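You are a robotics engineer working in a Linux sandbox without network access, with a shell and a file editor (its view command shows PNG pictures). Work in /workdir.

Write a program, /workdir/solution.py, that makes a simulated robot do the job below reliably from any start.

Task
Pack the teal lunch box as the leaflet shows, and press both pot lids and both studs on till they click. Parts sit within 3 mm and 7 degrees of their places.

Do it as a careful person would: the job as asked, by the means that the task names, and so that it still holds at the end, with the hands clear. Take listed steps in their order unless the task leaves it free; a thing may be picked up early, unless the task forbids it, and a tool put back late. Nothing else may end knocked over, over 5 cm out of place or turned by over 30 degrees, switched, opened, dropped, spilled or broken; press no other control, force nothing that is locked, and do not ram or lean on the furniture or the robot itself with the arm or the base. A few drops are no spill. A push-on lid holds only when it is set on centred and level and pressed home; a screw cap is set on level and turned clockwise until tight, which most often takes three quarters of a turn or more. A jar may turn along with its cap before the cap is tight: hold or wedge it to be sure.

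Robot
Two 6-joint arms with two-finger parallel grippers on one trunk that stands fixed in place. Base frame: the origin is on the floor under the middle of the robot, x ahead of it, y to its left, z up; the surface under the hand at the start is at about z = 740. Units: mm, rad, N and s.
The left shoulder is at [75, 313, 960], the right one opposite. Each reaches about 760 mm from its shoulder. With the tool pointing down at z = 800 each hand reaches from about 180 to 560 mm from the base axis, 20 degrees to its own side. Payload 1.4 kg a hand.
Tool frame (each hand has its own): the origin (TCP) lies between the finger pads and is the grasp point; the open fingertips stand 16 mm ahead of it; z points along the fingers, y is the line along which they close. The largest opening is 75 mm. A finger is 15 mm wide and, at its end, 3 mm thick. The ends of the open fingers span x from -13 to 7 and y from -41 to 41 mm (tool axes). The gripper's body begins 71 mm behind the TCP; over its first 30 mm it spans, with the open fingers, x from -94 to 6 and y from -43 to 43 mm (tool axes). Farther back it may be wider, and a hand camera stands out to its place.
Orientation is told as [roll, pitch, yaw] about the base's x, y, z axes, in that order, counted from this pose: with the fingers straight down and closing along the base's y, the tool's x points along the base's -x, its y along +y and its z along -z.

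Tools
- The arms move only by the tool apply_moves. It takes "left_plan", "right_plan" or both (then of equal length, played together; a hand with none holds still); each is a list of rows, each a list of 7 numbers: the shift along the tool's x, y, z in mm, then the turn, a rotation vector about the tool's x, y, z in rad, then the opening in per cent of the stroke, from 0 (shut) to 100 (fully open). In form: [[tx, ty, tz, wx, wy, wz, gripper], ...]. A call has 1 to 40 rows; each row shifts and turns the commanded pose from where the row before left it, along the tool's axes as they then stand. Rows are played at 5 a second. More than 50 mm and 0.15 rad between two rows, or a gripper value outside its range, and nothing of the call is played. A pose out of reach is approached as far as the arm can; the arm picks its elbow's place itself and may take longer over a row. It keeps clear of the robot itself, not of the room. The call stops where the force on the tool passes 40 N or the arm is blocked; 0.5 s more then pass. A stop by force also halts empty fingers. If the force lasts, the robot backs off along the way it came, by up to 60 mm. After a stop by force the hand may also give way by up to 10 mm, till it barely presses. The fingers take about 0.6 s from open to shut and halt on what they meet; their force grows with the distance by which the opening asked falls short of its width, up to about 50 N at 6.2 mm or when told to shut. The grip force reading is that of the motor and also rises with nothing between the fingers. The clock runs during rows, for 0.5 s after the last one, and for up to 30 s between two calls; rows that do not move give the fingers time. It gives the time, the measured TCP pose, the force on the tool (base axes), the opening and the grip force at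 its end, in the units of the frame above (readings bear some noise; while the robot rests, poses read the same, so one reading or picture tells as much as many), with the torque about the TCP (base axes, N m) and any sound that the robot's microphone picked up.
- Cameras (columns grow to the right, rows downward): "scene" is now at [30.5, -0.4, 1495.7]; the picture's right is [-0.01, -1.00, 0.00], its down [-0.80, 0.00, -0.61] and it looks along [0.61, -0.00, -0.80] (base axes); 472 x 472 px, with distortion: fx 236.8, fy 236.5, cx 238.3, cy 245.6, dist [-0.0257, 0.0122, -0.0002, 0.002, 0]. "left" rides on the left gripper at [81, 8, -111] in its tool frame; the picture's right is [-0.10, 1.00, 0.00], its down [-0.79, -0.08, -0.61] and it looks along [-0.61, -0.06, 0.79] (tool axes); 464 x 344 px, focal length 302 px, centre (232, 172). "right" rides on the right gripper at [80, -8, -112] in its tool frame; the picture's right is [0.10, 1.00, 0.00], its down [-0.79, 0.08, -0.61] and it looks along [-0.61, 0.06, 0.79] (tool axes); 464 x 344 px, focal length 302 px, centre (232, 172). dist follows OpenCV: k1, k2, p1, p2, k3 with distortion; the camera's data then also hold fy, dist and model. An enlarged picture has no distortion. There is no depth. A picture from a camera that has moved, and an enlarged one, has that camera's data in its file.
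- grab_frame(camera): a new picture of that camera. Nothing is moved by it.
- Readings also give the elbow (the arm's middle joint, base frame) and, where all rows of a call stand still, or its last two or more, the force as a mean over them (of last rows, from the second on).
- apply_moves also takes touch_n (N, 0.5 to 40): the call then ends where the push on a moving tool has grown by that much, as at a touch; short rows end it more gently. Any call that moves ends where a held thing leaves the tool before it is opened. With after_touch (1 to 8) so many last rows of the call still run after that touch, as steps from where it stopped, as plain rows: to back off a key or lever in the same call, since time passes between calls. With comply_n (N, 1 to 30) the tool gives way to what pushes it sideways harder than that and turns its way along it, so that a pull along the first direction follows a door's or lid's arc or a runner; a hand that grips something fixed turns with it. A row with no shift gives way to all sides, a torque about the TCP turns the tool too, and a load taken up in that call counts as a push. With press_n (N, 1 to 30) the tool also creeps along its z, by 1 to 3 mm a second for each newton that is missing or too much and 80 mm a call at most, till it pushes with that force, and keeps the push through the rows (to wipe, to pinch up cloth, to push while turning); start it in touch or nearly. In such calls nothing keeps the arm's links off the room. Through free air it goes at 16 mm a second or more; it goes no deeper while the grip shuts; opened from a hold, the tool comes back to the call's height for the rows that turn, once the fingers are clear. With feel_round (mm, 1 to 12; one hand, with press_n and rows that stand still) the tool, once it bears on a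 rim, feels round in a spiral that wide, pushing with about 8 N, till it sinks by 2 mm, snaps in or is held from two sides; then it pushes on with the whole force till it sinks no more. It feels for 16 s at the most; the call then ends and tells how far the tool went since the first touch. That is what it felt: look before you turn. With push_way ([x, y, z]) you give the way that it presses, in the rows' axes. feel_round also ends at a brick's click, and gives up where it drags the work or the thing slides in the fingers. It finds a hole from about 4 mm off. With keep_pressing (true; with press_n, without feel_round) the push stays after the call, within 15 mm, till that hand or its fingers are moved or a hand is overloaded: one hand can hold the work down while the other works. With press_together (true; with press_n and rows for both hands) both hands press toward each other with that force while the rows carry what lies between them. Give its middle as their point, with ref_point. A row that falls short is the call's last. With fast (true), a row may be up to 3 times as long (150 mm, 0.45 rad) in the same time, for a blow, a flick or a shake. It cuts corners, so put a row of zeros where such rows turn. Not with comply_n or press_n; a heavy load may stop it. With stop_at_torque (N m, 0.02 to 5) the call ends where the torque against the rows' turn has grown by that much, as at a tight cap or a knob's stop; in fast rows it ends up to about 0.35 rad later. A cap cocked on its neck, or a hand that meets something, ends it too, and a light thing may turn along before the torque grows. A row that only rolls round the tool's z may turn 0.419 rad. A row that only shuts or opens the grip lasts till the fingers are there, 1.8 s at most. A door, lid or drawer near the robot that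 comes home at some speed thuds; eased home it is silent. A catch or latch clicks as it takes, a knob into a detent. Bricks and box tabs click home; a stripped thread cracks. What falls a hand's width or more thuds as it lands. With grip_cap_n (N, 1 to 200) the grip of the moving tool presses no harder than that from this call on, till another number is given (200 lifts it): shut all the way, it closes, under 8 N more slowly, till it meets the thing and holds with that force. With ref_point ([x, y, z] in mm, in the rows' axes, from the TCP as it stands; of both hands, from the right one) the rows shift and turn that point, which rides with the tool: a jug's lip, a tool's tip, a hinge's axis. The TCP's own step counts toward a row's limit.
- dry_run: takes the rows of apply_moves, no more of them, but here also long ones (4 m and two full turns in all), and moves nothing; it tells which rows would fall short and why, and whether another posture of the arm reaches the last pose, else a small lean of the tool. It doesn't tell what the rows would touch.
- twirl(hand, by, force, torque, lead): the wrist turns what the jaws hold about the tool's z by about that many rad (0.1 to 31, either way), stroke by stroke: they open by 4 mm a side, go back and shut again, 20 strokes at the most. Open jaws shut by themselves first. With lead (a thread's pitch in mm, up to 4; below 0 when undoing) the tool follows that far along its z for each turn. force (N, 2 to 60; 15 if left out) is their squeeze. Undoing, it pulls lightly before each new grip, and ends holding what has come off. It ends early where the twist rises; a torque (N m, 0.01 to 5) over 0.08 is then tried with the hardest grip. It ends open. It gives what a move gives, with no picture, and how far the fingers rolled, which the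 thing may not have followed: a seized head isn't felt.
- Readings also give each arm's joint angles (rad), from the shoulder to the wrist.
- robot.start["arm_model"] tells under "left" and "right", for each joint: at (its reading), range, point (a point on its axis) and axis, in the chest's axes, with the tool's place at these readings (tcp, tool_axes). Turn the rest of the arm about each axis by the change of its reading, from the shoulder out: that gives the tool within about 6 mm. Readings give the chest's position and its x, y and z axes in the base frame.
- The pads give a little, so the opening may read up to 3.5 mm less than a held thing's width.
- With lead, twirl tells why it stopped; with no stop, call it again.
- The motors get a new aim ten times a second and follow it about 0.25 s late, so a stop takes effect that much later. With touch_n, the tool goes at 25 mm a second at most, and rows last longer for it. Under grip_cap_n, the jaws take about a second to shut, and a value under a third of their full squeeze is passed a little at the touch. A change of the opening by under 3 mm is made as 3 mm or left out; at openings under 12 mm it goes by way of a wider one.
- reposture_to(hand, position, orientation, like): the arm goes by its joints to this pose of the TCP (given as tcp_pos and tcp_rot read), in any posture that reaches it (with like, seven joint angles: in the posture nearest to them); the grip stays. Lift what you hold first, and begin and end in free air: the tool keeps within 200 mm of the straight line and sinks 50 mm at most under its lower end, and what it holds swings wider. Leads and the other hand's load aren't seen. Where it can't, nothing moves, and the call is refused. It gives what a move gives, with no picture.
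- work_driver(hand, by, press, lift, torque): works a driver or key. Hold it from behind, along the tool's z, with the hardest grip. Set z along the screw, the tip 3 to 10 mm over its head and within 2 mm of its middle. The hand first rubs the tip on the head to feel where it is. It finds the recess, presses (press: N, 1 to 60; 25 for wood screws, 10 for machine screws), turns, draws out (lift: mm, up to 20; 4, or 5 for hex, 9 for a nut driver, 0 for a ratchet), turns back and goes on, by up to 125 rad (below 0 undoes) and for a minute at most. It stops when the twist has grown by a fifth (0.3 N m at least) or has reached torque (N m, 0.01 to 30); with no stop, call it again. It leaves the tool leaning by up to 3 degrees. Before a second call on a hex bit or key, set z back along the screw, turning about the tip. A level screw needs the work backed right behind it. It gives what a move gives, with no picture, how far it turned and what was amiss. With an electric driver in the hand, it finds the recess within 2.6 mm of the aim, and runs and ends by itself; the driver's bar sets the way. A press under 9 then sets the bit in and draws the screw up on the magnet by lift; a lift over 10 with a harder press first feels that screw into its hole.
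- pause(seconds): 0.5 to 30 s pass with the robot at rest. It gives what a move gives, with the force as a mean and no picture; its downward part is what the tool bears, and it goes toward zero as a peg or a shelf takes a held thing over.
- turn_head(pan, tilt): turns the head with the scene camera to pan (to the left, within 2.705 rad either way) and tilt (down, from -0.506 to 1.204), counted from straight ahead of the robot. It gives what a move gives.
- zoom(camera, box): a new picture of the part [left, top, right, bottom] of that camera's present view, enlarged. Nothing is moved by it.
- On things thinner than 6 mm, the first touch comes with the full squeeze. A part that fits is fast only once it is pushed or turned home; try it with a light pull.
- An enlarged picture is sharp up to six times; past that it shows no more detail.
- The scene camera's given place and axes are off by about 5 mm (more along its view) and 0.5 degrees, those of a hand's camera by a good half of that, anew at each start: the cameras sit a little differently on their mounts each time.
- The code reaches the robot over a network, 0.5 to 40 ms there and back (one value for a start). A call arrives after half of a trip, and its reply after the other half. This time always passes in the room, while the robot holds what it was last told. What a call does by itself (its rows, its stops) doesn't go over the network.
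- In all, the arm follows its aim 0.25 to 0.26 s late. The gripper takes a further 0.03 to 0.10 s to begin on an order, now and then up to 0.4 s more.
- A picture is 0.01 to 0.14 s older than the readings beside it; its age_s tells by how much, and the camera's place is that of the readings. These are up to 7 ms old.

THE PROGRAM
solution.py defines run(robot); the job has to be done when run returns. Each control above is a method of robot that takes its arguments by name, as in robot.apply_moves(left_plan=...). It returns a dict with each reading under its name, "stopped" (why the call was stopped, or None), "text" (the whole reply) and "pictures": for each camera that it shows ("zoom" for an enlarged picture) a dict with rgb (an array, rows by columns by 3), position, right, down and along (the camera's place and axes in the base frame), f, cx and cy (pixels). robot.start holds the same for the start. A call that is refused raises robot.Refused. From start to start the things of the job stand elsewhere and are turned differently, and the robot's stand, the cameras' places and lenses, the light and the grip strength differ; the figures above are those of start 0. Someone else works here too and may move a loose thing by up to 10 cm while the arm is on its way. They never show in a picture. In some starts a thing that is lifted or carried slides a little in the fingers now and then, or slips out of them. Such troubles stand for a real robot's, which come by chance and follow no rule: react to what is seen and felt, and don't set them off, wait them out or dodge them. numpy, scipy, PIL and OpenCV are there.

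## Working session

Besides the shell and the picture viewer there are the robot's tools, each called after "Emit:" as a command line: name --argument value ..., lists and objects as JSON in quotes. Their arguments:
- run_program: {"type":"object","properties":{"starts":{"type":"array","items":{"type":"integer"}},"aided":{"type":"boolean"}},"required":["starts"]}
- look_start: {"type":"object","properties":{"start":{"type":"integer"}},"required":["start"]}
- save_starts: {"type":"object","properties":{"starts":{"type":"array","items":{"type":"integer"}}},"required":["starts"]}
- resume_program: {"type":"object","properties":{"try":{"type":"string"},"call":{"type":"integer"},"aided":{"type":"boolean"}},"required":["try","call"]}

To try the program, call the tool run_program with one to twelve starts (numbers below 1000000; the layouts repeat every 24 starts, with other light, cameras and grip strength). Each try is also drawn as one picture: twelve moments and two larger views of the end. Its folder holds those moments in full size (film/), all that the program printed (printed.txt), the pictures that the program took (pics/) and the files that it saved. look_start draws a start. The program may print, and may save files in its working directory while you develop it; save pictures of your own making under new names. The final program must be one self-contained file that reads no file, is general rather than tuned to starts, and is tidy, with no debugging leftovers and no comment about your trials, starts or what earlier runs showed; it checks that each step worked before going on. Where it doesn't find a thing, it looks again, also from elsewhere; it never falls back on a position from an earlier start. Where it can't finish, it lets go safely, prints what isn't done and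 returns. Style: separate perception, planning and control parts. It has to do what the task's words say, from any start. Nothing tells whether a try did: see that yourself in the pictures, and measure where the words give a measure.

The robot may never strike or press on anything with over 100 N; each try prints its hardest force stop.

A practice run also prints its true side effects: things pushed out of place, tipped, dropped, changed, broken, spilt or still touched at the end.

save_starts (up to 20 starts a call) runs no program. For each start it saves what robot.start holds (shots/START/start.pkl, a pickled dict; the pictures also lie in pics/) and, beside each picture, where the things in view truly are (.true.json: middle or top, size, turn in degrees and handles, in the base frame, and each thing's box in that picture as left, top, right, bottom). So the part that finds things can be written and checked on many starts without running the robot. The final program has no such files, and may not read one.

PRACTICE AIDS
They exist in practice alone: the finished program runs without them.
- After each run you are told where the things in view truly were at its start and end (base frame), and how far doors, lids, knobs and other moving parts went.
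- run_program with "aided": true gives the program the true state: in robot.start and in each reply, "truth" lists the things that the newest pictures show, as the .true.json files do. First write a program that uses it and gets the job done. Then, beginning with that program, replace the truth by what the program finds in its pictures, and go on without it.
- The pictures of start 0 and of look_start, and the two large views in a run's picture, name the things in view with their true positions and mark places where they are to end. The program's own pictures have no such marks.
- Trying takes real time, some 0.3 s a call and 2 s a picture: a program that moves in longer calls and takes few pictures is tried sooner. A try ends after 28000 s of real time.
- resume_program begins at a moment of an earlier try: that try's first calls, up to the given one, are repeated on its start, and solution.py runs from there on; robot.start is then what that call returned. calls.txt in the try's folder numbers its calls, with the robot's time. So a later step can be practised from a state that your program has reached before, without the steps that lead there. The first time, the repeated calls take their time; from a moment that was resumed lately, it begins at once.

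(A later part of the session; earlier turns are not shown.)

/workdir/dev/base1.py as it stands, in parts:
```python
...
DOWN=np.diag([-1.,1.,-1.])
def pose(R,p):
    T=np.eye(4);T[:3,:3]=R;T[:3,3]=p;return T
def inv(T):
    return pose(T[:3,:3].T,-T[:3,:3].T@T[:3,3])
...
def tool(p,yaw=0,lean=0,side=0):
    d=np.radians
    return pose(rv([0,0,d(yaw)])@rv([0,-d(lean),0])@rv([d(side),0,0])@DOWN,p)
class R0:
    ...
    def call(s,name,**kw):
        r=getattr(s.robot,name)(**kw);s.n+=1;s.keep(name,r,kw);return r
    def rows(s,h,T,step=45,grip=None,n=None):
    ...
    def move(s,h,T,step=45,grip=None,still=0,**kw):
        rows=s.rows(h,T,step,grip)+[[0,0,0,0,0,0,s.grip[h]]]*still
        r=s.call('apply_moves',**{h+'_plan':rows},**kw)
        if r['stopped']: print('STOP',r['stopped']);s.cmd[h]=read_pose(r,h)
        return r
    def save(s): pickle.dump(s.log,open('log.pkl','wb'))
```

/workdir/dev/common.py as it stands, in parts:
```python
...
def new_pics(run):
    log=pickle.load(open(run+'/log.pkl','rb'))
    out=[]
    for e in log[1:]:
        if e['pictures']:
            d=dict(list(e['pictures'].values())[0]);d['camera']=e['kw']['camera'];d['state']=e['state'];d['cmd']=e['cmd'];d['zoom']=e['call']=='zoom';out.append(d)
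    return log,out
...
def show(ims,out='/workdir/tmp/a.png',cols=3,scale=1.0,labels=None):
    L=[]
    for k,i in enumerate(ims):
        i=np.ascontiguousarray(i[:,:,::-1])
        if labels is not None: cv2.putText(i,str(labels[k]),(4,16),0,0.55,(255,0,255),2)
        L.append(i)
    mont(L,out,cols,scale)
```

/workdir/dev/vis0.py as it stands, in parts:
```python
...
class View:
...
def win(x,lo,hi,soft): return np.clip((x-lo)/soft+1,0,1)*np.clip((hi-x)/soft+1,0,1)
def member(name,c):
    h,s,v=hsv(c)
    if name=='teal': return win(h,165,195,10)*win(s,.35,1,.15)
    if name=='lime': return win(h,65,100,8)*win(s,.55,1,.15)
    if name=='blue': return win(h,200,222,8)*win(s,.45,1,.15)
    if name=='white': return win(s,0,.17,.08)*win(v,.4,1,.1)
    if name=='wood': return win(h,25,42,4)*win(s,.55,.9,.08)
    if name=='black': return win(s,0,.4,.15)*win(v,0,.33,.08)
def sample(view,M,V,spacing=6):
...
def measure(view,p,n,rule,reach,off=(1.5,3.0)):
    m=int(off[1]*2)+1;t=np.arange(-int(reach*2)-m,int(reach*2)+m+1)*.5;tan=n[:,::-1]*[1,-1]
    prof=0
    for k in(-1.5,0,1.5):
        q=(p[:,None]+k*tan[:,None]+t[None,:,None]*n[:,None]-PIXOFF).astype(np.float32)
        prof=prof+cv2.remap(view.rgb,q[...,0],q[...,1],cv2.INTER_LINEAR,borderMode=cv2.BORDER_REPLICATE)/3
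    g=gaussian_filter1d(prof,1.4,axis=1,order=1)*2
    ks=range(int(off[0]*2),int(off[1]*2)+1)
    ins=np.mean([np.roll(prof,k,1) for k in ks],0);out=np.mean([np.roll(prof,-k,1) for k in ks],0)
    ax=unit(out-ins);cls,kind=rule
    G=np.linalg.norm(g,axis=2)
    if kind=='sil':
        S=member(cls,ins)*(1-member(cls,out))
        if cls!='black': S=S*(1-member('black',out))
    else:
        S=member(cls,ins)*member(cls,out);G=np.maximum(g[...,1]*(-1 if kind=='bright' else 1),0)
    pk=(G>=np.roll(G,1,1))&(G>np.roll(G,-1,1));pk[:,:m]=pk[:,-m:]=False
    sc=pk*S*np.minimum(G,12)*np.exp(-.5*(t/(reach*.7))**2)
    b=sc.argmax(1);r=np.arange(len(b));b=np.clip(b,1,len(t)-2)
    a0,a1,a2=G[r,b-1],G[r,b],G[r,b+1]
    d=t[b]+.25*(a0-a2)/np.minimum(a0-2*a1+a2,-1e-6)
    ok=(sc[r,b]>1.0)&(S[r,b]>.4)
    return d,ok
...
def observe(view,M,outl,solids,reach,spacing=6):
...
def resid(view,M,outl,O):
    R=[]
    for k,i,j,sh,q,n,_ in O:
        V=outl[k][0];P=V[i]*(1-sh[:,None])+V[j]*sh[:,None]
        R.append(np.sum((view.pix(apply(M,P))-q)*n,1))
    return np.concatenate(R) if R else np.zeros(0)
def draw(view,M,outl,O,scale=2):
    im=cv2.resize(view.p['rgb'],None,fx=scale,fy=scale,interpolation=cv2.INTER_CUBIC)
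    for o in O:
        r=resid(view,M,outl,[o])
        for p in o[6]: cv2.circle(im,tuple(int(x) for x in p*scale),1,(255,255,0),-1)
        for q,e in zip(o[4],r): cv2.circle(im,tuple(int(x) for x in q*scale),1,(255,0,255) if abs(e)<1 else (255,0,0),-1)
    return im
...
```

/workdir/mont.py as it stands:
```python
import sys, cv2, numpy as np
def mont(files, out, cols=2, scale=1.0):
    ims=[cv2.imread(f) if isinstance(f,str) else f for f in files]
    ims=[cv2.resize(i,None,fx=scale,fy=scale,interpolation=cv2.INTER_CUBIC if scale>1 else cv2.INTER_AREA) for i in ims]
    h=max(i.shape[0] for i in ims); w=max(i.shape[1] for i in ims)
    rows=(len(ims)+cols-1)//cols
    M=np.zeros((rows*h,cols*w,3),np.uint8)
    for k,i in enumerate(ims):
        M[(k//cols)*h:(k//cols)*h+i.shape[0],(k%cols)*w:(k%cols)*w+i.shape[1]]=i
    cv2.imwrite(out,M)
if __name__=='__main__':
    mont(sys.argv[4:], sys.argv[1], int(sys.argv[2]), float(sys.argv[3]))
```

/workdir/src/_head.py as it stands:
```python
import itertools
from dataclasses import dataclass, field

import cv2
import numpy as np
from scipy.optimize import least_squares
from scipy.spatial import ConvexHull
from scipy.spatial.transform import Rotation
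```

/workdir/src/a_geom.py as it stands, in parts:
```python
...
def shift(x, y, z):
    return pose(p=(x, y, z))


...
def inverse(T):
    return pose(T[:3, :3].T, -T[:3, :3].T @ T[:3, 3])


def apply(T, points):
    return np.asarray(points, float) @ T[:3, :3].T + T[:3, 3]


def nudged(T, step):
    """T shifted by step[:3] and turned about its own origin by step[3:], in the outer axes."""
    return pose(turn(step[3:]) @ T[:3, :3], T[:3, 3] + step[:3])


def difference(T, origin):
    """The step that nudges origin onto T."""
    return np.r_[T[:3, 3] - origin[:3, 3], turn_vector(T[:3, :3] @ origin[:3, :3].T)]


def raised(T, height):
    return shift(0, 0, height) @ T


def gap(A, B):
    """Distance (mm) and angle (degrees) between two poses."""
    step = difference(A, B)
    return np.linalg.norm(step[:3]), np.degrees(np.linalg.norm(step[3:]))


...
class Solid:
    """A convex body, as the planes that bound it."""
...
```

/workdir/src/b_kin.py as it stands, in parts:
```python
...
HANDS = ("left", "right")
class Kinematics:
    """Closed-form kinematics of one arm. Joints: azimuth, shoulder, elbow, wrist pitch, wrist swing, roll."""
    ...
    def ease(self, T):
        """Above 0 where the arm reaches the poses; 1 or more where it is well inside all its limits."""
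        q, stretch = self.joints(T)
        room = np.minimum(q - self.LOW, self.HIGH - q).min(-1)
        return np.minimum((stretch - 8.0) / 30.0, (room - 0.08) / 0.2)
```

Emit:
run_program --starts '[1,3]'

```text
start 1: the program ran to its end; ended at 23 s after 26 calls; force stops 0; side effects: none; picture: runs/007_start1/film.png
truly, at the start (base frame, mm): teal lunch box middle [515.0, 12.0, 765.0], turned -90.0 degrees; ice pack middle [573.0, 510.0, 765.0], turned 177.0 degrees; divider middle [552.0, 207.0, 775.0], turned -91.0 degrees; divider middle [587.0, 206.0, 775.0], turned -91.0 degrees; divider middle [622.0, 206.0, 775.0], turned -91.0 degrees; ham sandwich middle [281.0, 267.0, 763.0], turned 76.0 degrees; ham sandwich middle [301.0, 401.0, 763.0], turned 162.0 degrees; cheese block middle [484.0, 377.0, 772.0], turned 55.0 degrees; flapjack middle [463.0, 200.0, 771.0], turned -91.0 degrees; cucumber chunk middle [359.0, 166.0, 762.0], turned -130.0 degrees; red pot middle [568.0, 366.0, 771.0], turned -128.0 degrees; yellow pot middle [549.0, 285.0, 771.0], turned -91.0 degrees; clear lunch box lid middle [566.0, -303.0, 778.0], turned -90.0 degrees; red pot lid middle [452.0, -188.0, 756.0], turned -90.0 degrees; yellow pot lid middle [311.0, 50.0, 746.0], turned 41.0 degrees; press stud middle [308.0, -371.0, 750.0], turned -134.0 degrees
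truly, at the end (base frame, mm): teal lunch box middle [515.0, 12.0, 765.0], turned -90.0 degrees; ice pack middle [573.0, 510.0, 765.0], turned 177.0 degrees; divider middle [587.0, 206.0, 775.0], turned -91.0 degrees; divider middle [622.0, 206.0, 775.0], turned -91.0 degrees; ham sandwich middle [281.0, 267.0, 763.0], turned 76.0 degrees; ham sandwich middle [301.0, 401.0, 763.0], turned 162.0 degrees; cheese block middle [484.0, 377.0, 772.0], turned 55.0 degrees; flapjack middle [463.0, 200.0, 771.0], turned -91.0 degrees; cucumber chunk middle [359.0, 166.0, 762.0], turned -130.0 degrees; red pot middle [568.0, 366.0, 771.0], turned -128.0 degrees; yellow pot middle [549.0, 285.0, 771.0], turned -91.0 degrees; clear lunch box lid middle [566.0, -303.0, 778.0], turned -90.0 degrees; red pot lid middle [452.0, -188.0, 756.0], turned -90.0 degrees; yellow pot lid middle [311.0, 50.0, 746.0], turned 41.0 degrees; press stud middle [308.0, -371.0, 750.0], turned -134.0 degrees; press stud middle [301.0, -309.0, 750.0], turned -95.0 degrees

start 3: the program ran to its end; ended at 23 s after 26 calls; force stops 0; side effects: none; picture: runs/007_start3/film.png
truly, at the start (base frame, mm): teal lunch box middle [455.0, -44.0, 765.0], turned -91.0 degrees; ice pack middle [568.0, 337.0, 775.0], turned -90.0 degrees; divider middle [496.0, 165.0, 775.0], turned -90.0 degrees; divider middle [531.0, 165.0, 775.0], turned -90.0 degrees; divider middle [566.0, 165.0, 775.0], turned -90.0 degrees; ham sandwich middle [635.0, 247.0, 763.0], turned -102.0 degrees; ham sandwich middle [336.0, 176.0, 768.0], turned 75.0 degrees; cheese block middle [328.0, 258.0, 762.0], turned -109.0 degrees; flapjack middle [408.0, 157.0, 771.0], turned -90.0 degrees; cucumber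 chunk middle [631.0, 421.0, 762.0], turned -75.0 degrees; red pot middle [464.0, 459.0, 765.0], turned 125.0 degrees; yellow pot middle [492.0, 243.0, 771.0], turned -90.0 degrees; clear lunch box lid middle [519.0, -355.0, 778.0], turned -89.0 degrees; red pot lid middle [403.0, -242.0, 756.0], turned -89.0 degrees; yellow pot lid middle [369.0, -346.0, 756.0], turned -69.0 degrees; press stud middle [307.0, -183.0, 750.0], turned -132.0 degrees
truly, at the end (base frame, mm): teal lunch box middle [455.0, -44.0, 765.0], turned -91.0 degrees; ice pack middle [568.0, 337.0, 775.0], turned -90.0 degrees; divider middle [566.0, 165.0, 775.0], turned -90.0 degrees; ham sandwich middle [635.0, 247.0, 763.0], turned -102.0 degrees; ham sandwich middle [336.0, 176.0, 768.0], turned 75.0 degrees; cheese block middle [328.0, 258.0, 762.0], turned -109.0 degrees; flapjack middle [408.0, 157.0, 771.0], turned -90.0 degrees; cucumber chunk middle [631.0, 421.0, 762.0], turned -75.0 degrees; red pot middle [464.0, 459.0, 765.0], turned 125.0 degrees; yellow pot middle [492.0, 243.0, 771.0], turned -90.0 degrees; clear lunch box lid middle [519.0, -355.0, 778.0], turned -89.0 degrees; red pot lid middle [403.0, -242.0, 756.0], turned -89.0 degrees; yellow pot lid middle [369.0, -346.0, 756.0], turned -69.0 degrees; press stud middle [307.0, -183.0, 750.0], turned -132.0 degrees; press stud middle [393.0, -482.0, 760.0], turned 62.0 degrees; lid board middle [483.0, -355.0, 745.0], turned -89.0 degrees
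```

```bash
cd /workdir/dev; python3 -c "
from common import *
log,P=new_pics('/workdir/runs/007_start1');log,Q=new_pics('/workdir/runs/007_start3')
print([(p['state']['left_gripper_width']) for p in P[:10:2]])
g=lambda i:((i/255.)**.6*255).astype(np.uint8)
show([g(P[k]['rgb']) for k in (0,4,8)]+[g(P[k]['rgb']) for k in (11,12,13,14,15)]+[Q[10]['rgb']],cols=3)
"
```

```text
[75.0, 52.9, 30.0, 10.9, 0.0]
```

View /workdir/tmp/a.png

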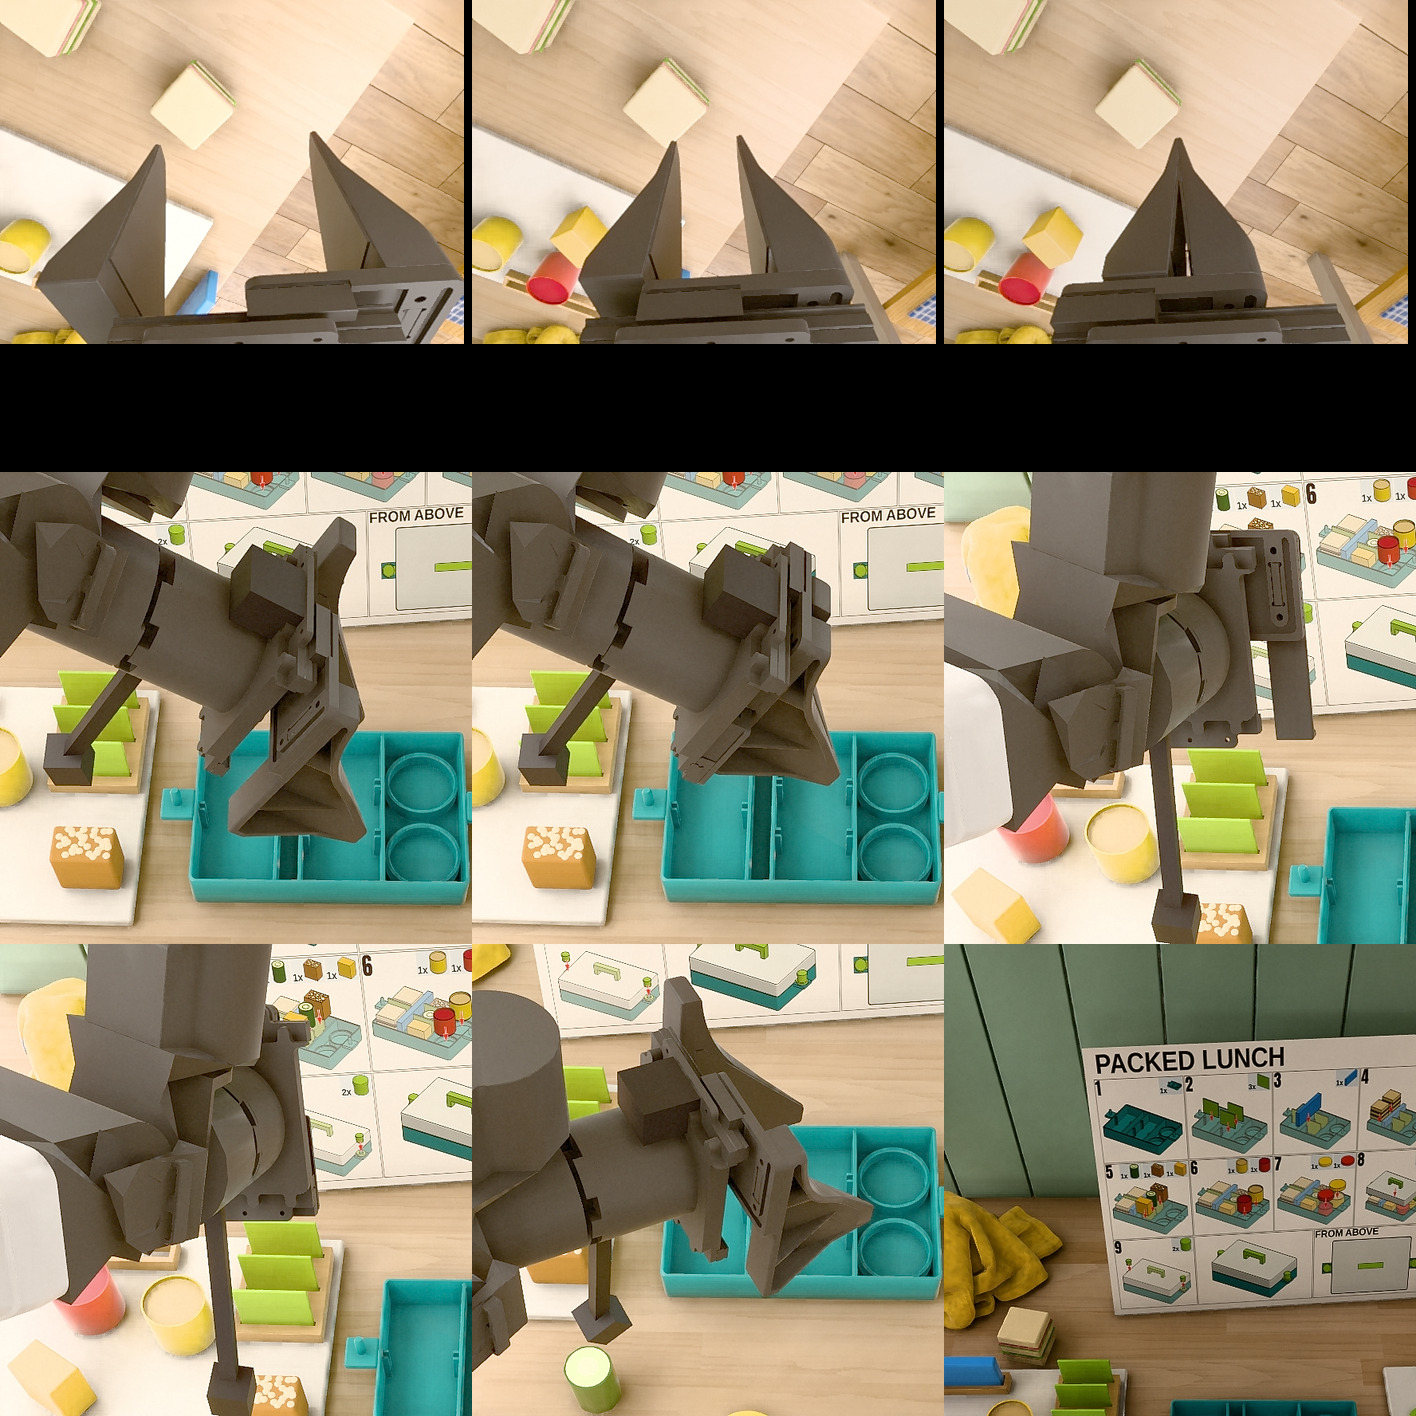

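```bash
cd /workdir/dev; cat > finger.py <<'EOF'
from vis0 import *
def rp(r,h): return pose(Rotation.from_euler('xyz',r[h+'_tcp_rot']).as_matrix()@DOWN, r[h+'_tcp_pos'])
sets={}
def add(key,p,st,h):
    v=View(p);v.wd=st[h+'_gripper_width'];v.hand=h;v.X=inverse(rp(st,h))@v.T;sets.setdefault(key+(h,),[]).append(v)
for s in range(12):
    st=pickle.load(open(f'/workdir/shots/{s}/start.pkl','rb'))
    for h in('left','right'): add((s,),st['pictures'][h],st,h)
for s,run,ks in((1,'007_start1',range(10)),(3,'007_start3',range(10)),(0,'006_start0',range(27,31)),(8,'006_start8',range(27,31))):
    log,P=new_pics('/workdir/runs/'+run)
    for k in ks: add((s,),P[k],P[k]['state'],P[k]['camera'])
ZS=np.array([16,12,6,0,-8,-16,-26,-36,-46,-56.])
x1=np.full(10,6.);x0=np.array([-6,-8,-11,-13,-17,-21,-28,-38,-52,-70.]);th=np.array([2,3,4,5,7,10,14,18,22,26.]);y0=np.zeros(10)
def finger(P,wd):
    x1,x0,th=P[:10],P[10:20],P[20:30];zs=ZS.copy();zs[0]+=P[30]
    outl=[]
    for s in(-1,1):
        for k in range(9):
            outl.append((np.array([(x,s*(wd/2+y),zs[j]) for j in(k,k+1) for x in(x0[j],x1[j]) for y in(0,th[j])]),('black','sil')))
    return outl
if __name__=='__main__':
    P=np.r_[x1,x0,th,0];P0=P.copy()
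    keys=list(sets);M={k:inverse(sets[k][0].X) for k in keys};M0=dict(M)
    for it,reach in enumerate((14,10,6,4,3,2,2,2)):
        H=np.eye(31)*.05;g=(P-P0)*.05;allr=[];back={}
        for a in(0,10,20):
            D=np.zeros((8,31))
            for j in range(8): 
                h1,h2=ZS[j]-ZS[j+1],ZS[j+1]-ZS[j+2];D[j,a+j:a+j+3]=np.array([1/h1,-1/h1-1/h2,1/h2])*10
            H+=D.T@D;g+=D.T@D@P
        for key in keys:
            Js,Jp,R=[],[],[]
            for v in sets[key]:
                if v.wd<5: continue
                ol=finger(P,v.wd);sol=[Solid(o[0]) for o in ol];O=observe(v,M[key],ol,sol,reach,3);v.O=O;v.ol=ol;v.M=M[key]
                O=[tuple(x[o[4][:,1]<255] if 0<i<6 else x for i,x in enumerate(o)) for o in O]
                r=resid(v,M[key],ol,O)
                Jp.append(np.array([(resid(v,M[key]@nudged(np.eye(4),e*1e-4),ol,O)-r)/1e-4 for e in np.eye(6)]).T)
                Js.append(np.array([(resid(v,M[key],finger(P+e*.05,v.wd),O)-r)/.05 for e in np.eye(31)]).T);R.append(r)
            r=np.concatenate(R);w=np.sqrt(1/(1+(r/(reach/5))**2));J=np.vstack(Js)*w[:,None];Jp=np.vstack(Jp)*w[:,None];r=r*w;allr.append(abs(np.concatenate(R)))
            d=difference(inverse(M0[key])@M[key],np.eye(4));L=np.diag([1,1,1,100**2*2,100**2*2,100**2*2])*.3
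            A=np.linalg.inv(Jp.T@Jp+L);C=J.T@Jp;b=Jp.T@r+L@d
            H+=J.T@J-C@A@C.T;g+=J.T@r-C@A@b;back[key]=(A,C,b)
        dP=-np.linalg.solve(H,g);P=P+dP
        for key,(A,C,b) in back.items(): M[key]=M[key]@nudged(np.eye(4),-A@(b+C.T@dP))
        print(it,np.median(np.concatenate(allr)))
    print(ZS,P[30]);print(P[:30].reshape(3,10))
    for h in('left','right'):
        E=np.array([difference(inverse(M[k]),inverse(M0[k]))*[1,1,1,57.3,57.3,57.3] for k in keys if k[1]==h]);print(h,'true-given mean',E.mean(0),'sd',E.std(0))
        print('  true pos',np.mean([inverse(M[k])[:3,3] for k in keys if k[1]==h],0),np.std([inverse(M[k])[:3,3] for k in keys if k[1]==h],0))
        for k in keys:
            if k[1]==h and k[0] in(0,4,7): print('   he(cam frame)',k,difference(M0[k]@inverse(M[k]),np.eye(4))*[1,1,1,100,100,100])
    V=sets[(1,'left')];W=sets[(3,'right')]
    show([draw(v,v.M,v.ol,v.O,1.5) for v in(V[1],W[4])],cols=2)
    pickle.dump(P,open('/workdir/tmp/finger.pkl','wb'))
EOF
time python3 finger.py
```

```text
0 4.76144199073316
1 1.3409780636429738
2 0.8116282895207517
3 0.6280501633882695
4 0.5404898226261186
5 0.43510024249554824
6 0.4007824733853329
7 0.36992210149768334
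[ 16.  12.   6.   0.  -8. -16. -26. -36. -46. -56.] -3.4143403616191677
[[  5.52   4.58   4.11   4.1    4.01   4.66   4.77   4.36   3.64   1.87]
 [ -2.1   -5.56 -10.81 -15.96 -21.78 -27.06 -33.72 -41.61 -50.57 -60.03]
 [  2.94   4.03   5.46   6.59   7.92   9.89  14.1   18.77  23.98  27.4 ]]
left true-given mean [ 0.5   0.17 -3.05  0.22 -0.17 -0.05] sd [2.51 1.92 2.65 0.49 0.17 0.8 ]
  true pos [  80.61    8.17 -113.56] [2.29 1.86 2.5 ]
   he(cam frame) (0, 'left') [ 1.14  5.78 -3.91 -0.38 -0.35 -0.27]
   he(cam frame) (4, 'left') [ 0.16  0.52 -0.13 -0.24  0.21  0.16]
   he(cam frame) (7, 'left') [ 0.95  1.54 -1.95 -0.43 -1.28 -0.8 ]
right true-given mean [ 1.06 -0.68 -2.1  -0.3  -0.45 -0.01] sd [2.19 1.63 1.99 0.34 0.32 0.27]
  true pos [  81.34   -8.45 -113.4 ] [2.11 1.61 1.93]
   he(cam frame) (0, 'right') [ 0.63  0.47 -3.47 -1.01  0.7   0.57]
   he(cam frame) (4, 'right') [ 0.53  4.24  0.45  0.32  0.09 -0.05]
   he(cam frame) (7, 'right') [-1.83  1.89 -3.5  -0.4   0.91 -0.02]
real	0m12.994s
user	0m13.072s
sys	0m0.080s
```

View /workdir/tmp/a.png

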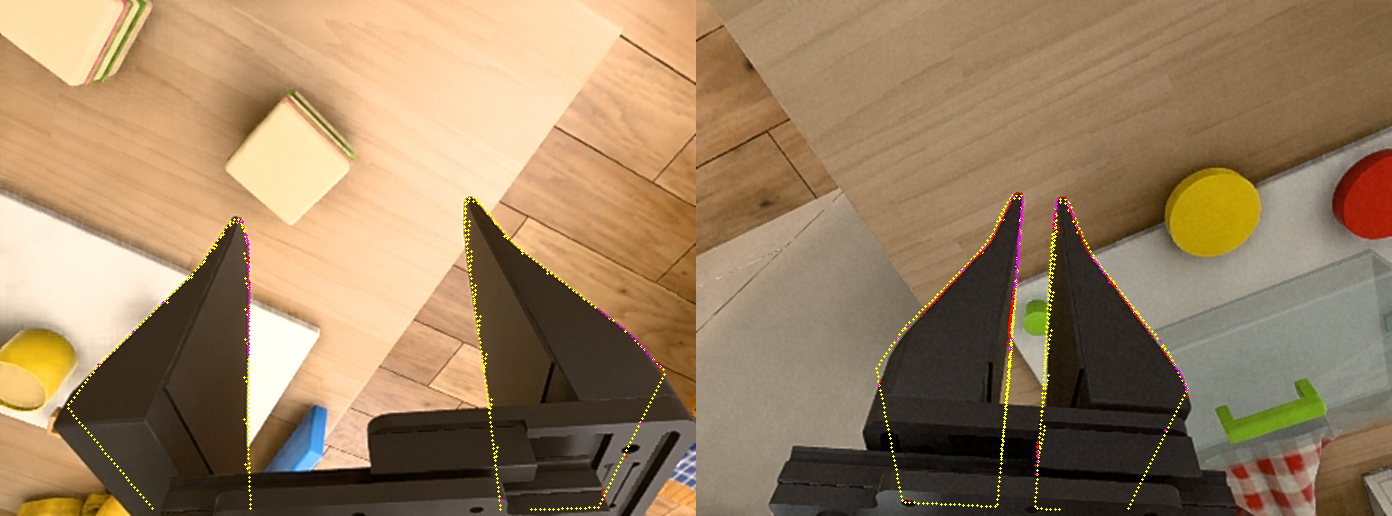

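```bash
cd /workdir/dev; python3 - <<'EOF'
import re
s=open('vis0.py').read()
s=s.replace("return win(s,0,.4,.15)*win(v,0,.33,.08)","return win(s*v,0,.11,.04)*win(v,0,.36,.08)")
open('vis0.py','w').write(s)
s=open('finger.py').read()
s=s.replace("31","41").replace("range(27,41)","range(27,31)").replace("P[30]","P[40]").replace("for y in(0,th[j])","for y in(P[30+j],th[j])").replace("np.r_[x1,x0,th,0]","np.r_[x1,x0,th,y0,0]").replace("for a in(0,10,20)","for a in(0,10,20,30)").replace("P[:30].reshape(3,10)","P[:40].reshape(4,10)")
s=s.replace("(14,10,6,4,3,2,2,2)","(14,10,6,4,3,2,2,2,2,2,2,2)").replace("H=np.eye(41)*.05;g=(P-P0)*.05","H=np.eye(41)*.02;g=(P-P0)*.02").replace("])*.3\n","])*.5\n").replace("if v.wd<5: continue","pass")
open('finger.py','w').write(s)
EOF
time python3 finger.py
```

```text
0 4.40657249093055
1 1.1161276362836388
2 0.7113737016916009
3 0.5623654369264627
4 0.48657128214839385
5 0.4008089229464563
6 0.3746844828128638
7 0.35546236485244387
8 0.33967284858226854
9 0.33035863935948506
10 0.31819888204336794
11 0.29935513436793887
[ 16.  12.   6.   0.  -8. -16. -26. -36. -46. -56.] -1.856777496953297
[[  5.33   4.95   5.02   5.19   5.16   5.56   5.6    5.24   4.89   4.32]
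 [ -0.67  -4.04  -9.11 -14.61 -22.08 -29.31 -38.02 -46.76 -55.65 -64.65]
 [  2.73   3.62   4.6    5.58   6.82   8.9   13.17  17.79  22.52  25.59]
 [  0.29  -0.44  -0.62  -0.56  -0.14   0.4    0.96   1.55   2.22   2.78]]
left true-given mean [ 0.67  0.05 -2.55  0.17 -0.23 -0.07] sd [2.53 2.01 2.43 0.18 0.17 0.36]
  true pos [  80.78    8.05 -113.06] [2.3  2.12 2.3 ]
   he(cam frame) (0, 'left') [ 2.58  5.68 -2.72 -0.15 -1.31  0.2 ]
   he(cam frame) (4, 'left') [ 1.2  -2.27 -1.43 -0.49 -0.16 -0.23]
   he(cam frame) (7, 'left') [-0.5   2.25 -3.69 -0.34  0.14 -0.1 ]
right true-given mean [ 0.56 -0.78 -1.1  -0.31 -0.35 -0.08] sd [1.95 1.58 2.28 0.23 0.2  0.21]
  true pos [  80.84   -8.54 -112.4 ] [1.89 1.59 2.24]
   he(cam frame) (0, 'right') [ 1.29  0.14 -2.4  -1.    0.32  0.69]
   he(cam frame) (4, 'right') [-0.35  2.1   2.31 -0.59  0.55 -0.08]
   he(cam frame) (7, 'right') [-1.35  1.25 -2.22 -0.6   0.63 -0.01]
real	0m23.491s
user	0m34.459s
sys	0m0.100s
```

View /workdir/tmp/a.png

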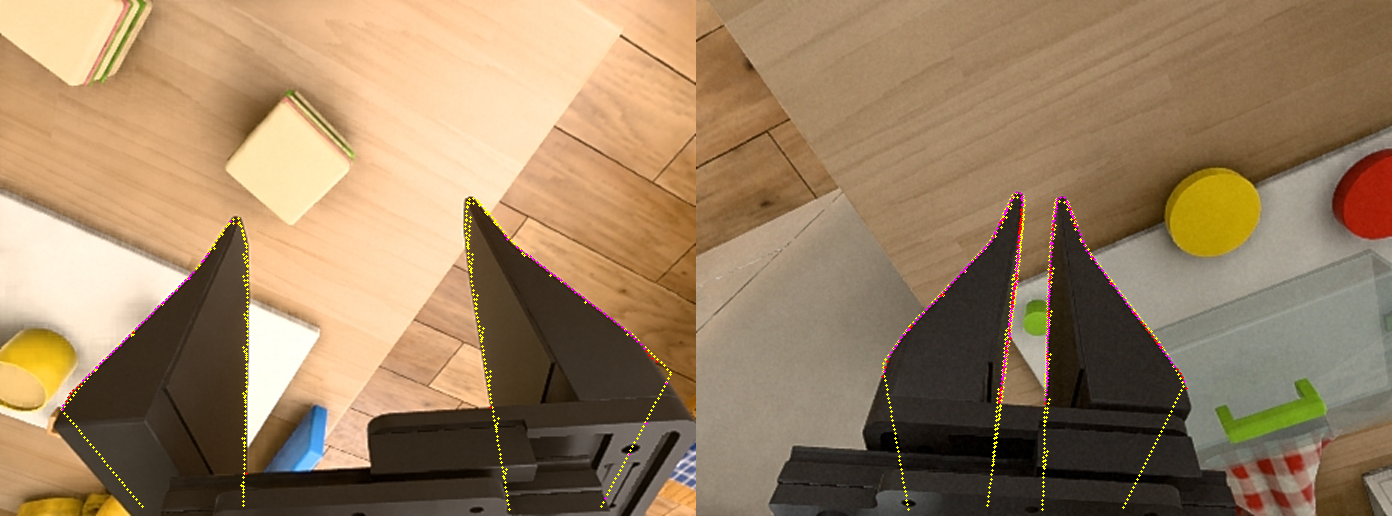

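```bash
cd /workdir/dev; python3 - <<'EOF'
s=open('vis0.py').read()
s=s.replace("    if kind=='sil':\n","    if cls=='black':\n        S=win(ins.max(2)/(out.max(2)+1),0,.62,.15)*win(ins.max(2)/255,0,.45,.1)*win(np.ptp(ins,axis=2)/255,0,.16,.05)*(1-member('black',out))\n    elif kind=='sil':\n")
open('vis0.py','w').write(s)
s=open('finger.py').read()
s=s.replace("P=np.r_[x1,x0,th,y0,0];P0=P.copy()","P=pickle.load(open('/workdir/tmp/finger.pkl','rb'));P0=P.copy()").replace("(14,10,6,4,3,2,2,2,2,2,2,2)","(14,10,6,4,4,3,3,3,3,2,2,2,2,2,2,2)").replace("(reach/5)","(reach/4)")
s=s.replace("        print(it,","        for h in('left','right'):\n            m=np.mean([difference(inverse(M0[k])@M[k],np.eye(4)) for k in keys if k[1]==h],0)\n        print(it,m,")
open('finger.py','w').write(s)
EOF
time python3 finger.py | tail -19
```

```text
12 [0.15 0.21 2.67 0.   0.01 0.  ] 0.3085060417651507
13 [0.15 0.22 2.73 0.   0.01 0.  ] 0.2966699004173517
14 [0.14 0.21 2.81 0.   0.01 0.  ] 0.2854925096034959
15 [0.14 0.21 2.89 0.   0.01 0.  ] 0.2810654640197833
[ 16.  12.   6.   0.  -8. -16. -26. -36. -46. -56.] -3.9234270441297014
[[  5.86   5.8    4.72   4.4    4.75   5.44   5.66   5.58   4.89   3.93]
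 [ -1.47  -4.63  -9.39 -14.87 -22.42 -29.51 -37.65 -45.81 -54.1  -62.43]
 [  1.44   2.63   4.48   5.9    6.92   8.52  12.67  17.    22.22  25.89]
 [ -0.21  -0.21  -0.45  -0.37   0.08   0.57   1.04   1.48   1.93   2.38]]
left true-given mean [ 1.14  0.29 -3.37  0.16 -0.51  0.04] sd [2.7  2.09 2.62 0.19 0.17 0.34]
  true pos [  81.25    8.3  -113.88] [2.46 2.2  2.51]
   he(cam frame) (0, 'left') [ 2.82  5.86 -3.51 -0.53 -1.4   0.41]
   he(cam frame) (4, 'left') [ 1.26 -2.1  -1.99 -0.82 -0.16 -0.14]
   he(cam frame) (7, 'left') [-0.05  2.4  -4.53 -0.77 -0.07  0.17]
right true-given mean [ 1.01 -0.81 -2.03 -0.21 -0.59 -0.13] sd [1.93 1.59 2.44 0.16 0.22 0.2 ]
  true pos [  81.29   -8.58 -113.32] [1.86 1.61 2.4 ]
   he(cam frame) (0, 'right') [ 1.33  0.2  -3.01 -1.45  0.26  0.65]
   he(cam frame) (4, 'right') [-0.32  2.26  1.76 -0.92  0.49 -0.15]
   he(cam frame) (7, 'right') [-1.41  1.3  -2.88 -1.08  0.61 -0.13]
real	0m33.901s
user	0m50.662s
sys	0m0.089s
```

```bash
cd /workdir/dev; cat > finger2.py <<'EOF'
from finger import *
ZS=np.array([16,14.5,11,6,0,-8,-14,-22,-32,-42,-50.]);n=len(ZS)
P1=pickle.load(open('/workdir/tmp/finger.pkl','rb'))
import finger as F
P=np.concatenate([np.interp(-ZS,-F.ZS-2,P1[10*k:10*k+10]) for k in range(4)]+[[0]]);N=len(P)
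def finger(P,wd):
    x1,x0,th,y0=P[:4*n].reshape(4,n);zs=ZS.copy();zs[:2]+=P[-1]
    return [(np.array([(x,s*(wd/2+y),zs[j]) for j in(k,k+1) for x in(x0[j],x1[j]) for y in(y0[j],th[j])]),('black','sil')) for s in(-1,1) for k in range(n-1)]
P0=P.copy()
keys=list(sets);M={k:inverse(sets[k][0].X) for k in keys};M0=dict(M)
for it,reach in enumerate((14,10,6,4,4,3,3,2,2,2,2,2)):
    nk=len(keys);H=np.zeros((N+6*nk,)*2);g=np.zeros(N+6*nk);allr=[]
    H[:N,:N]+=np.eye(N)*.05;g[:N]+=(P-P0)*.05
    H[N-1,N-1]+=30;g[N-1]+=30*P[-1]
    for a in range(0,4*n,n):
        D=np.zeros((n-2,N))
        for j in range(n-2): 
            h1,h2=ZS[j]-ZS[j+1],ZS[j+1]-ZS[j+2];D[j,a+j:a+j+3]=np.array([1/h1,-1/h1-1/h2,1/h2])*(10 if j>1 else 2)
        H[:N,:N]+=D.T@D;g[:N]+=D.T@D@P
    L=np.diag([1/2.2**2]*3+[1/.004**2]*3);ds=[]
    for a,key in enumerate(keys):
        Js,Jp,R=[],[],[]
        for v in sets[key]:
            ol=finger(P,v.wd);sol=[Solid(o[0]) for o in ol];O=observe(v,M[key],ol,sol,reach,3);v.O=O;v.ol=ol;v.M=M[key]
            O=[tuple(x[o[4][:,1]<240] if 0<i<6 else x for i,x in enumerate(o)) for o in O]
            r=resid(v,M[key],ol,O)
            Jp.append(np.array([(resid(v,M[key]@nudged(np.eye(4),e*1e-4),ol,O)-r)/1e-4 for e in np.eye(6)]).T)
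            Js.append(np.array([(resid(v,M[key],finger(P+e*.05,v.wd),O)-r)/.05 for e in np.eye(N)]).T);R.append(r);v.r=r
        r=np.concatenate(R);w=np.sqrt(1/(1+(r/(reach/4))**2));J=np.hstack([np.vstack(Js),np.vstack(Jp)])*w[:,None];r=r*w;allr.append(abs(np.concatenate(R)))
        d=difference(inverse(M0[key])@M[key],np.eye(4));ds.append(d);ix=np.r_[0:N,N+6*a:N+6*a+6]
        H[np.ix_(ix,ix)]+=J.T@J;g[ix]+=J.T@r;H[np.ix_(ix[N:],ix[N:])]+=L;g[ix[N:]]+=L@d
    A=np.hstack([np.zeros((6,N))]+[np.eye(6)/nk]*nk);H+=A.T@L@A*3000;g+=A.T@L@np.mean(ds,0)*3000
    x=-np.linalg.solve(H,g);P=P+x[:N]
    for a,key in enumerate(keys): M[key]=M[key]@nudged(np.eye(4),x[N+6*a:N+6*a+6])
print(np.median(np.concatenate(allr)))
print(ZS,P[-1]);print(P[:4*n].reshape(4,n))
for h in('left','right'):
    E=np.array([difference(inverse(M[k]),inverse(M0[k]))*[1,1,1,57.3,57.3,57.3] for k in keys if k[1]==h]);print(h,'true-given mean',E.mean(0),'sd',E.std(0))
    for k in keys:
        if k[1]==h and k[0] in(0,4,7): print('   he(cam frame)',k,difference(M0[k]@inverse(M[k]),np.eye(4))*[1,1,1,100,100,100])
for k in keys:
    if len(sets[k])>1: print(k,[(v.wd,round(v.r.mean(),2),round(np.median(abs(v.r)),2)) for v in sets[k]])
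pickle.dump((ZS,P),open('/workdir/tmp/finger2.pkl','wb'))
V=sets[(1,'left')];W=sets[(3,'right')]
show([draw(v,v.M,v.ol,v.O,4)[450:900,500:1350] for v in(V[1],W[4],W[1],V[5])],cols=2,scale=.8)
EOF
time python3 finger2.py | sed 's/np.float64//g'
```

```text
0.30951055884359296
[ 16.   14.5  11.    6.    0.   -8.  -14.  -22.  -32.  -42.  -50. ] 0.29771465480208253
[[  5.35   6.15   4.93   4.91   4.91   5.22   5.92   6.08   6.11   5.77   4.57]
 [ -3.53  -4.09  -5.35 -10.35 -16.49 -24.24 -29.41 -35.86 -44.   -52.19 -58.75]
 [  2.05   2.64   4.06   4.98   6.03   7.13   8.35  11.58  15.69  20.36  24.35]
 [  0.21  -0.35  -0.9   -0.76  -0.57   0.02   0.31   0.7    1.14   1.55   1.89]]
left true-given mean [ 0.08  0.   -0.88  0.06  0.03 -0.  ] sd [2.63 2.08 2.79 0.17 0.13 0.25]
   he(cam frame) (0, 'left') [ 1.85  5.14 -0.93  0.34 -0.8   0.22]
   he(cam frame) (4, 'left') [ 1.2  -2.78  0.64  0.12 -0.14 -0.11]
   he(cam frame) (7, 'left') [-0.13  1.59 -1.87  0.07 -0.04  0.16]
right true-given mean [-0.07 -0.23  0.51 -0.06 -0.03  0.  ] sd [1.82 1.56 2.42 0.15 0.12 0.16]
   he(cam frame) (0, 'right') [ 1.53 -0.36 -0.3  -0.36  0.15  0.66]
   he(cam frame) (4, 'right') [ 0.34  1.39  4.42 -0.08  0.1  -0.  ]
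   he(cam frame) (7, 'right') [-0.55  0.64 -0.23 -0.08  0.12  0.06]
(0, 'left') [(75.0, (-0.26), (0.22)), (75.0, (-0.21), (0.27)), (45.0, (-0.02), (0.4)), (14.9, (0.21), (0.64)), (0.0, (1.16), (1.67))]
(1, 'left') [(75.0, (-0.26), (0.14)), (75.0, (-0.17), (0.14)), (52.9, (-0.13), (0.31)), (30.0, (0.12), (0.48)), (10.9, (0.33), (0.65)), (0.0, (1.42), (1.87))]
(1, 'right') [(75.0, (-0.16), (0.22)), (75.0, (-0.22), (0.26)), (52.9, (-0.11), (0.32)), (30.0, (0.04), (0.48)), (10.9, (0.44), (0.99)), (0.0, (1.46), (1.6))]
(3, 'left') [(75.2, (-0.32), (0.28)), (75.2, (-0.23), (0.24)), (52.8, (-0.08), (0.49)), (30.0, (0.06), (0.59)), (11.2, (0.33), (0.65)), (0.0, (1.38), (1.75))]
(3, 'right') [(75.2, (-0.24), (0.22)), (75.2, (-0.3), (0.21)), (52.8, (-0.05), (0.5)), (30.0, (0.06), (0.59)), (11.2, (0.19), (0.73)), (0.0, (1.33), (1.81))]
(8, 'left') [(75.1, (-0.28), (0.29)), (75.1, (-0.21), (0.29)), (44.9, (-0.06), (0.73)), (15.1, (0.55), (0.89)), (0.0, (1.12), (1.34))]
real	0m28.368s
user	0m28.454s
sys	0m0.102s
```

View /workdir/tmp/a.png

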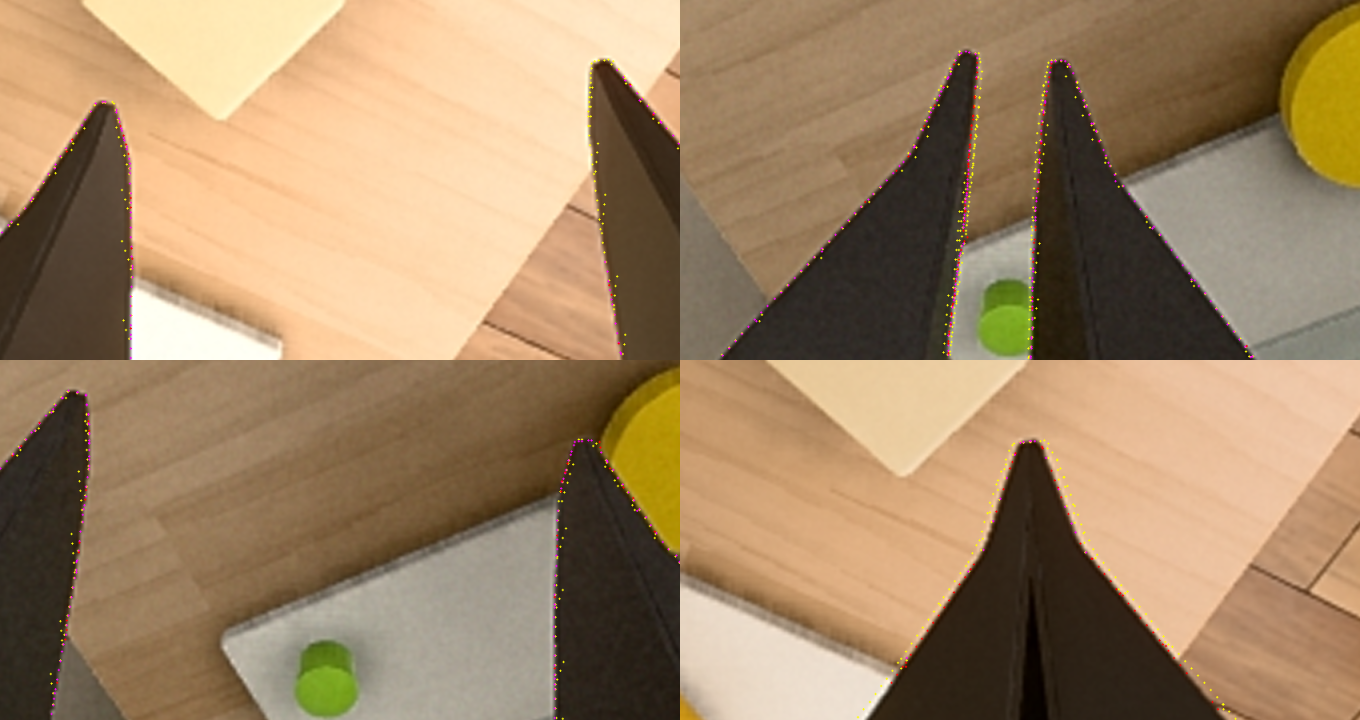

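```bash
cd /workdir
cat src/_head.py src/a_geom.py src/b_kin.py > solution.py; sed 's/^def pose(R,p):/def pose_(R,p):/' dev/base1.py >> solution.py; cat >> solution.py <<'EOF'
def run(robot):
    R=R0(robot);sc=robot.start['pictures']['scene']
    PARK={h:tool([190,s*520,1020],s*35) for h,s in(('left',1),('right',-1))}
    def park():
        n=int(max(np.linalg.norm(R.cmd[h][:3,3]-PARK[h][:3,3])/45 for h in HANDS))+1
        n=max(n,int(max(gap(R.cmd[h],PARK[h])[1] for h in HANDS)/7.5)+1)
        R.call('apply_moves',**{h+'_plan':R.rows(h,PARK[h],n=n) for h in HANDS})
    park()
    full=R.call('grab_frame',camera='scene')['pictures']['scene']
    C=np.array([full['right'],full['down'],full['along']])
    pts=np.array([[x,y,z] for x in(140,790) for y in(-620,720) for z in(740,790)])-full['position'];c=pts@C.T
    uv=c[:,:2]/c[:,2:]*full['f']+[full['cx'],full['cy']];lo,hi=np.maximum(uv.min(0),0),np.minimum(uv.max(0),472)
    size=472*full['f']/900;n=np.ceil((hi-lo-8)/(size-8)).astype(int)
    for v in np.linspace(lo[1],hi[1]-size,n[1]):
        for u in np.linspace(lo[0],hi[0]-size,n[0]):
            R.call('zoom',camera='scene',box=[int(u),int(v),int(u)+int(size),int(v)+int(size)])
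    c=C@(np.array([800,np.mean([t['centre'][1] for t in robot.start['truth'] if t['name']=='teal lunch box']),860])-full['position']);u,v=c[:2]/c[2]*full['f']+[full['cx'],full['cy']]
    R.call('zoom',camera='scene',box=[int(u-size/2),int(v-size/2),int(u+size/2),int(v+size/2)])
    things=[]
    for e in R.log:
        for t in e.get('truth',[]):
            if not any(t['name']==u['name'] and np.linalg.norm(np.subtract(t['centre'],u['centre']))<5 for u in things): things.append(t)
    pickle.dump(things,open('things.pkl','wb'))
    rng=np.random.default_rng(int(sc['f']*10));K={h:Kinematics(h) for h in HANDS}
    def view(h,p,back):
        for k in range(400):
            az=np.degrees(np.arctan2(*(p-K[h].base)[1::-1]));T=tool(p,az+rng.uniform(-100,100),rng.uniform(-30,10+k/8))
            T=raised(T,back)@shift(-back*.4,0,0)
            if K[h].ease(T)>.5 and apply(T,[95,0,-111])[2]>850 and apply(T,[95,0,-111])[0]>200:
                R.move(h,T,still=1);R.call('grab_frame',camera=h);return
    B=np.array([t['centre'] for t in things if t['name']=='teal lunch box'][0],float)
    for h,names in(('left',('ice pack','ham sandwich','cheese block','flapjack','cucumber chunk','red pot','yellow pot')),('right',('red pot lid','yellow pot lid','press stud','clear lunch box lid'))):
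        R.move(h,tool([330,220 if h=='left' else -220,950]))
        view(h,B,120)
        for t in sorted([t for t in things if t['name'] in names],key=lambda t:abs(t['centre'][1])): view(h,np.array(t['centre'],float),85 if h=='left' else 95)
        park()
    R.save()
EOF
```

```text
(no output)
```

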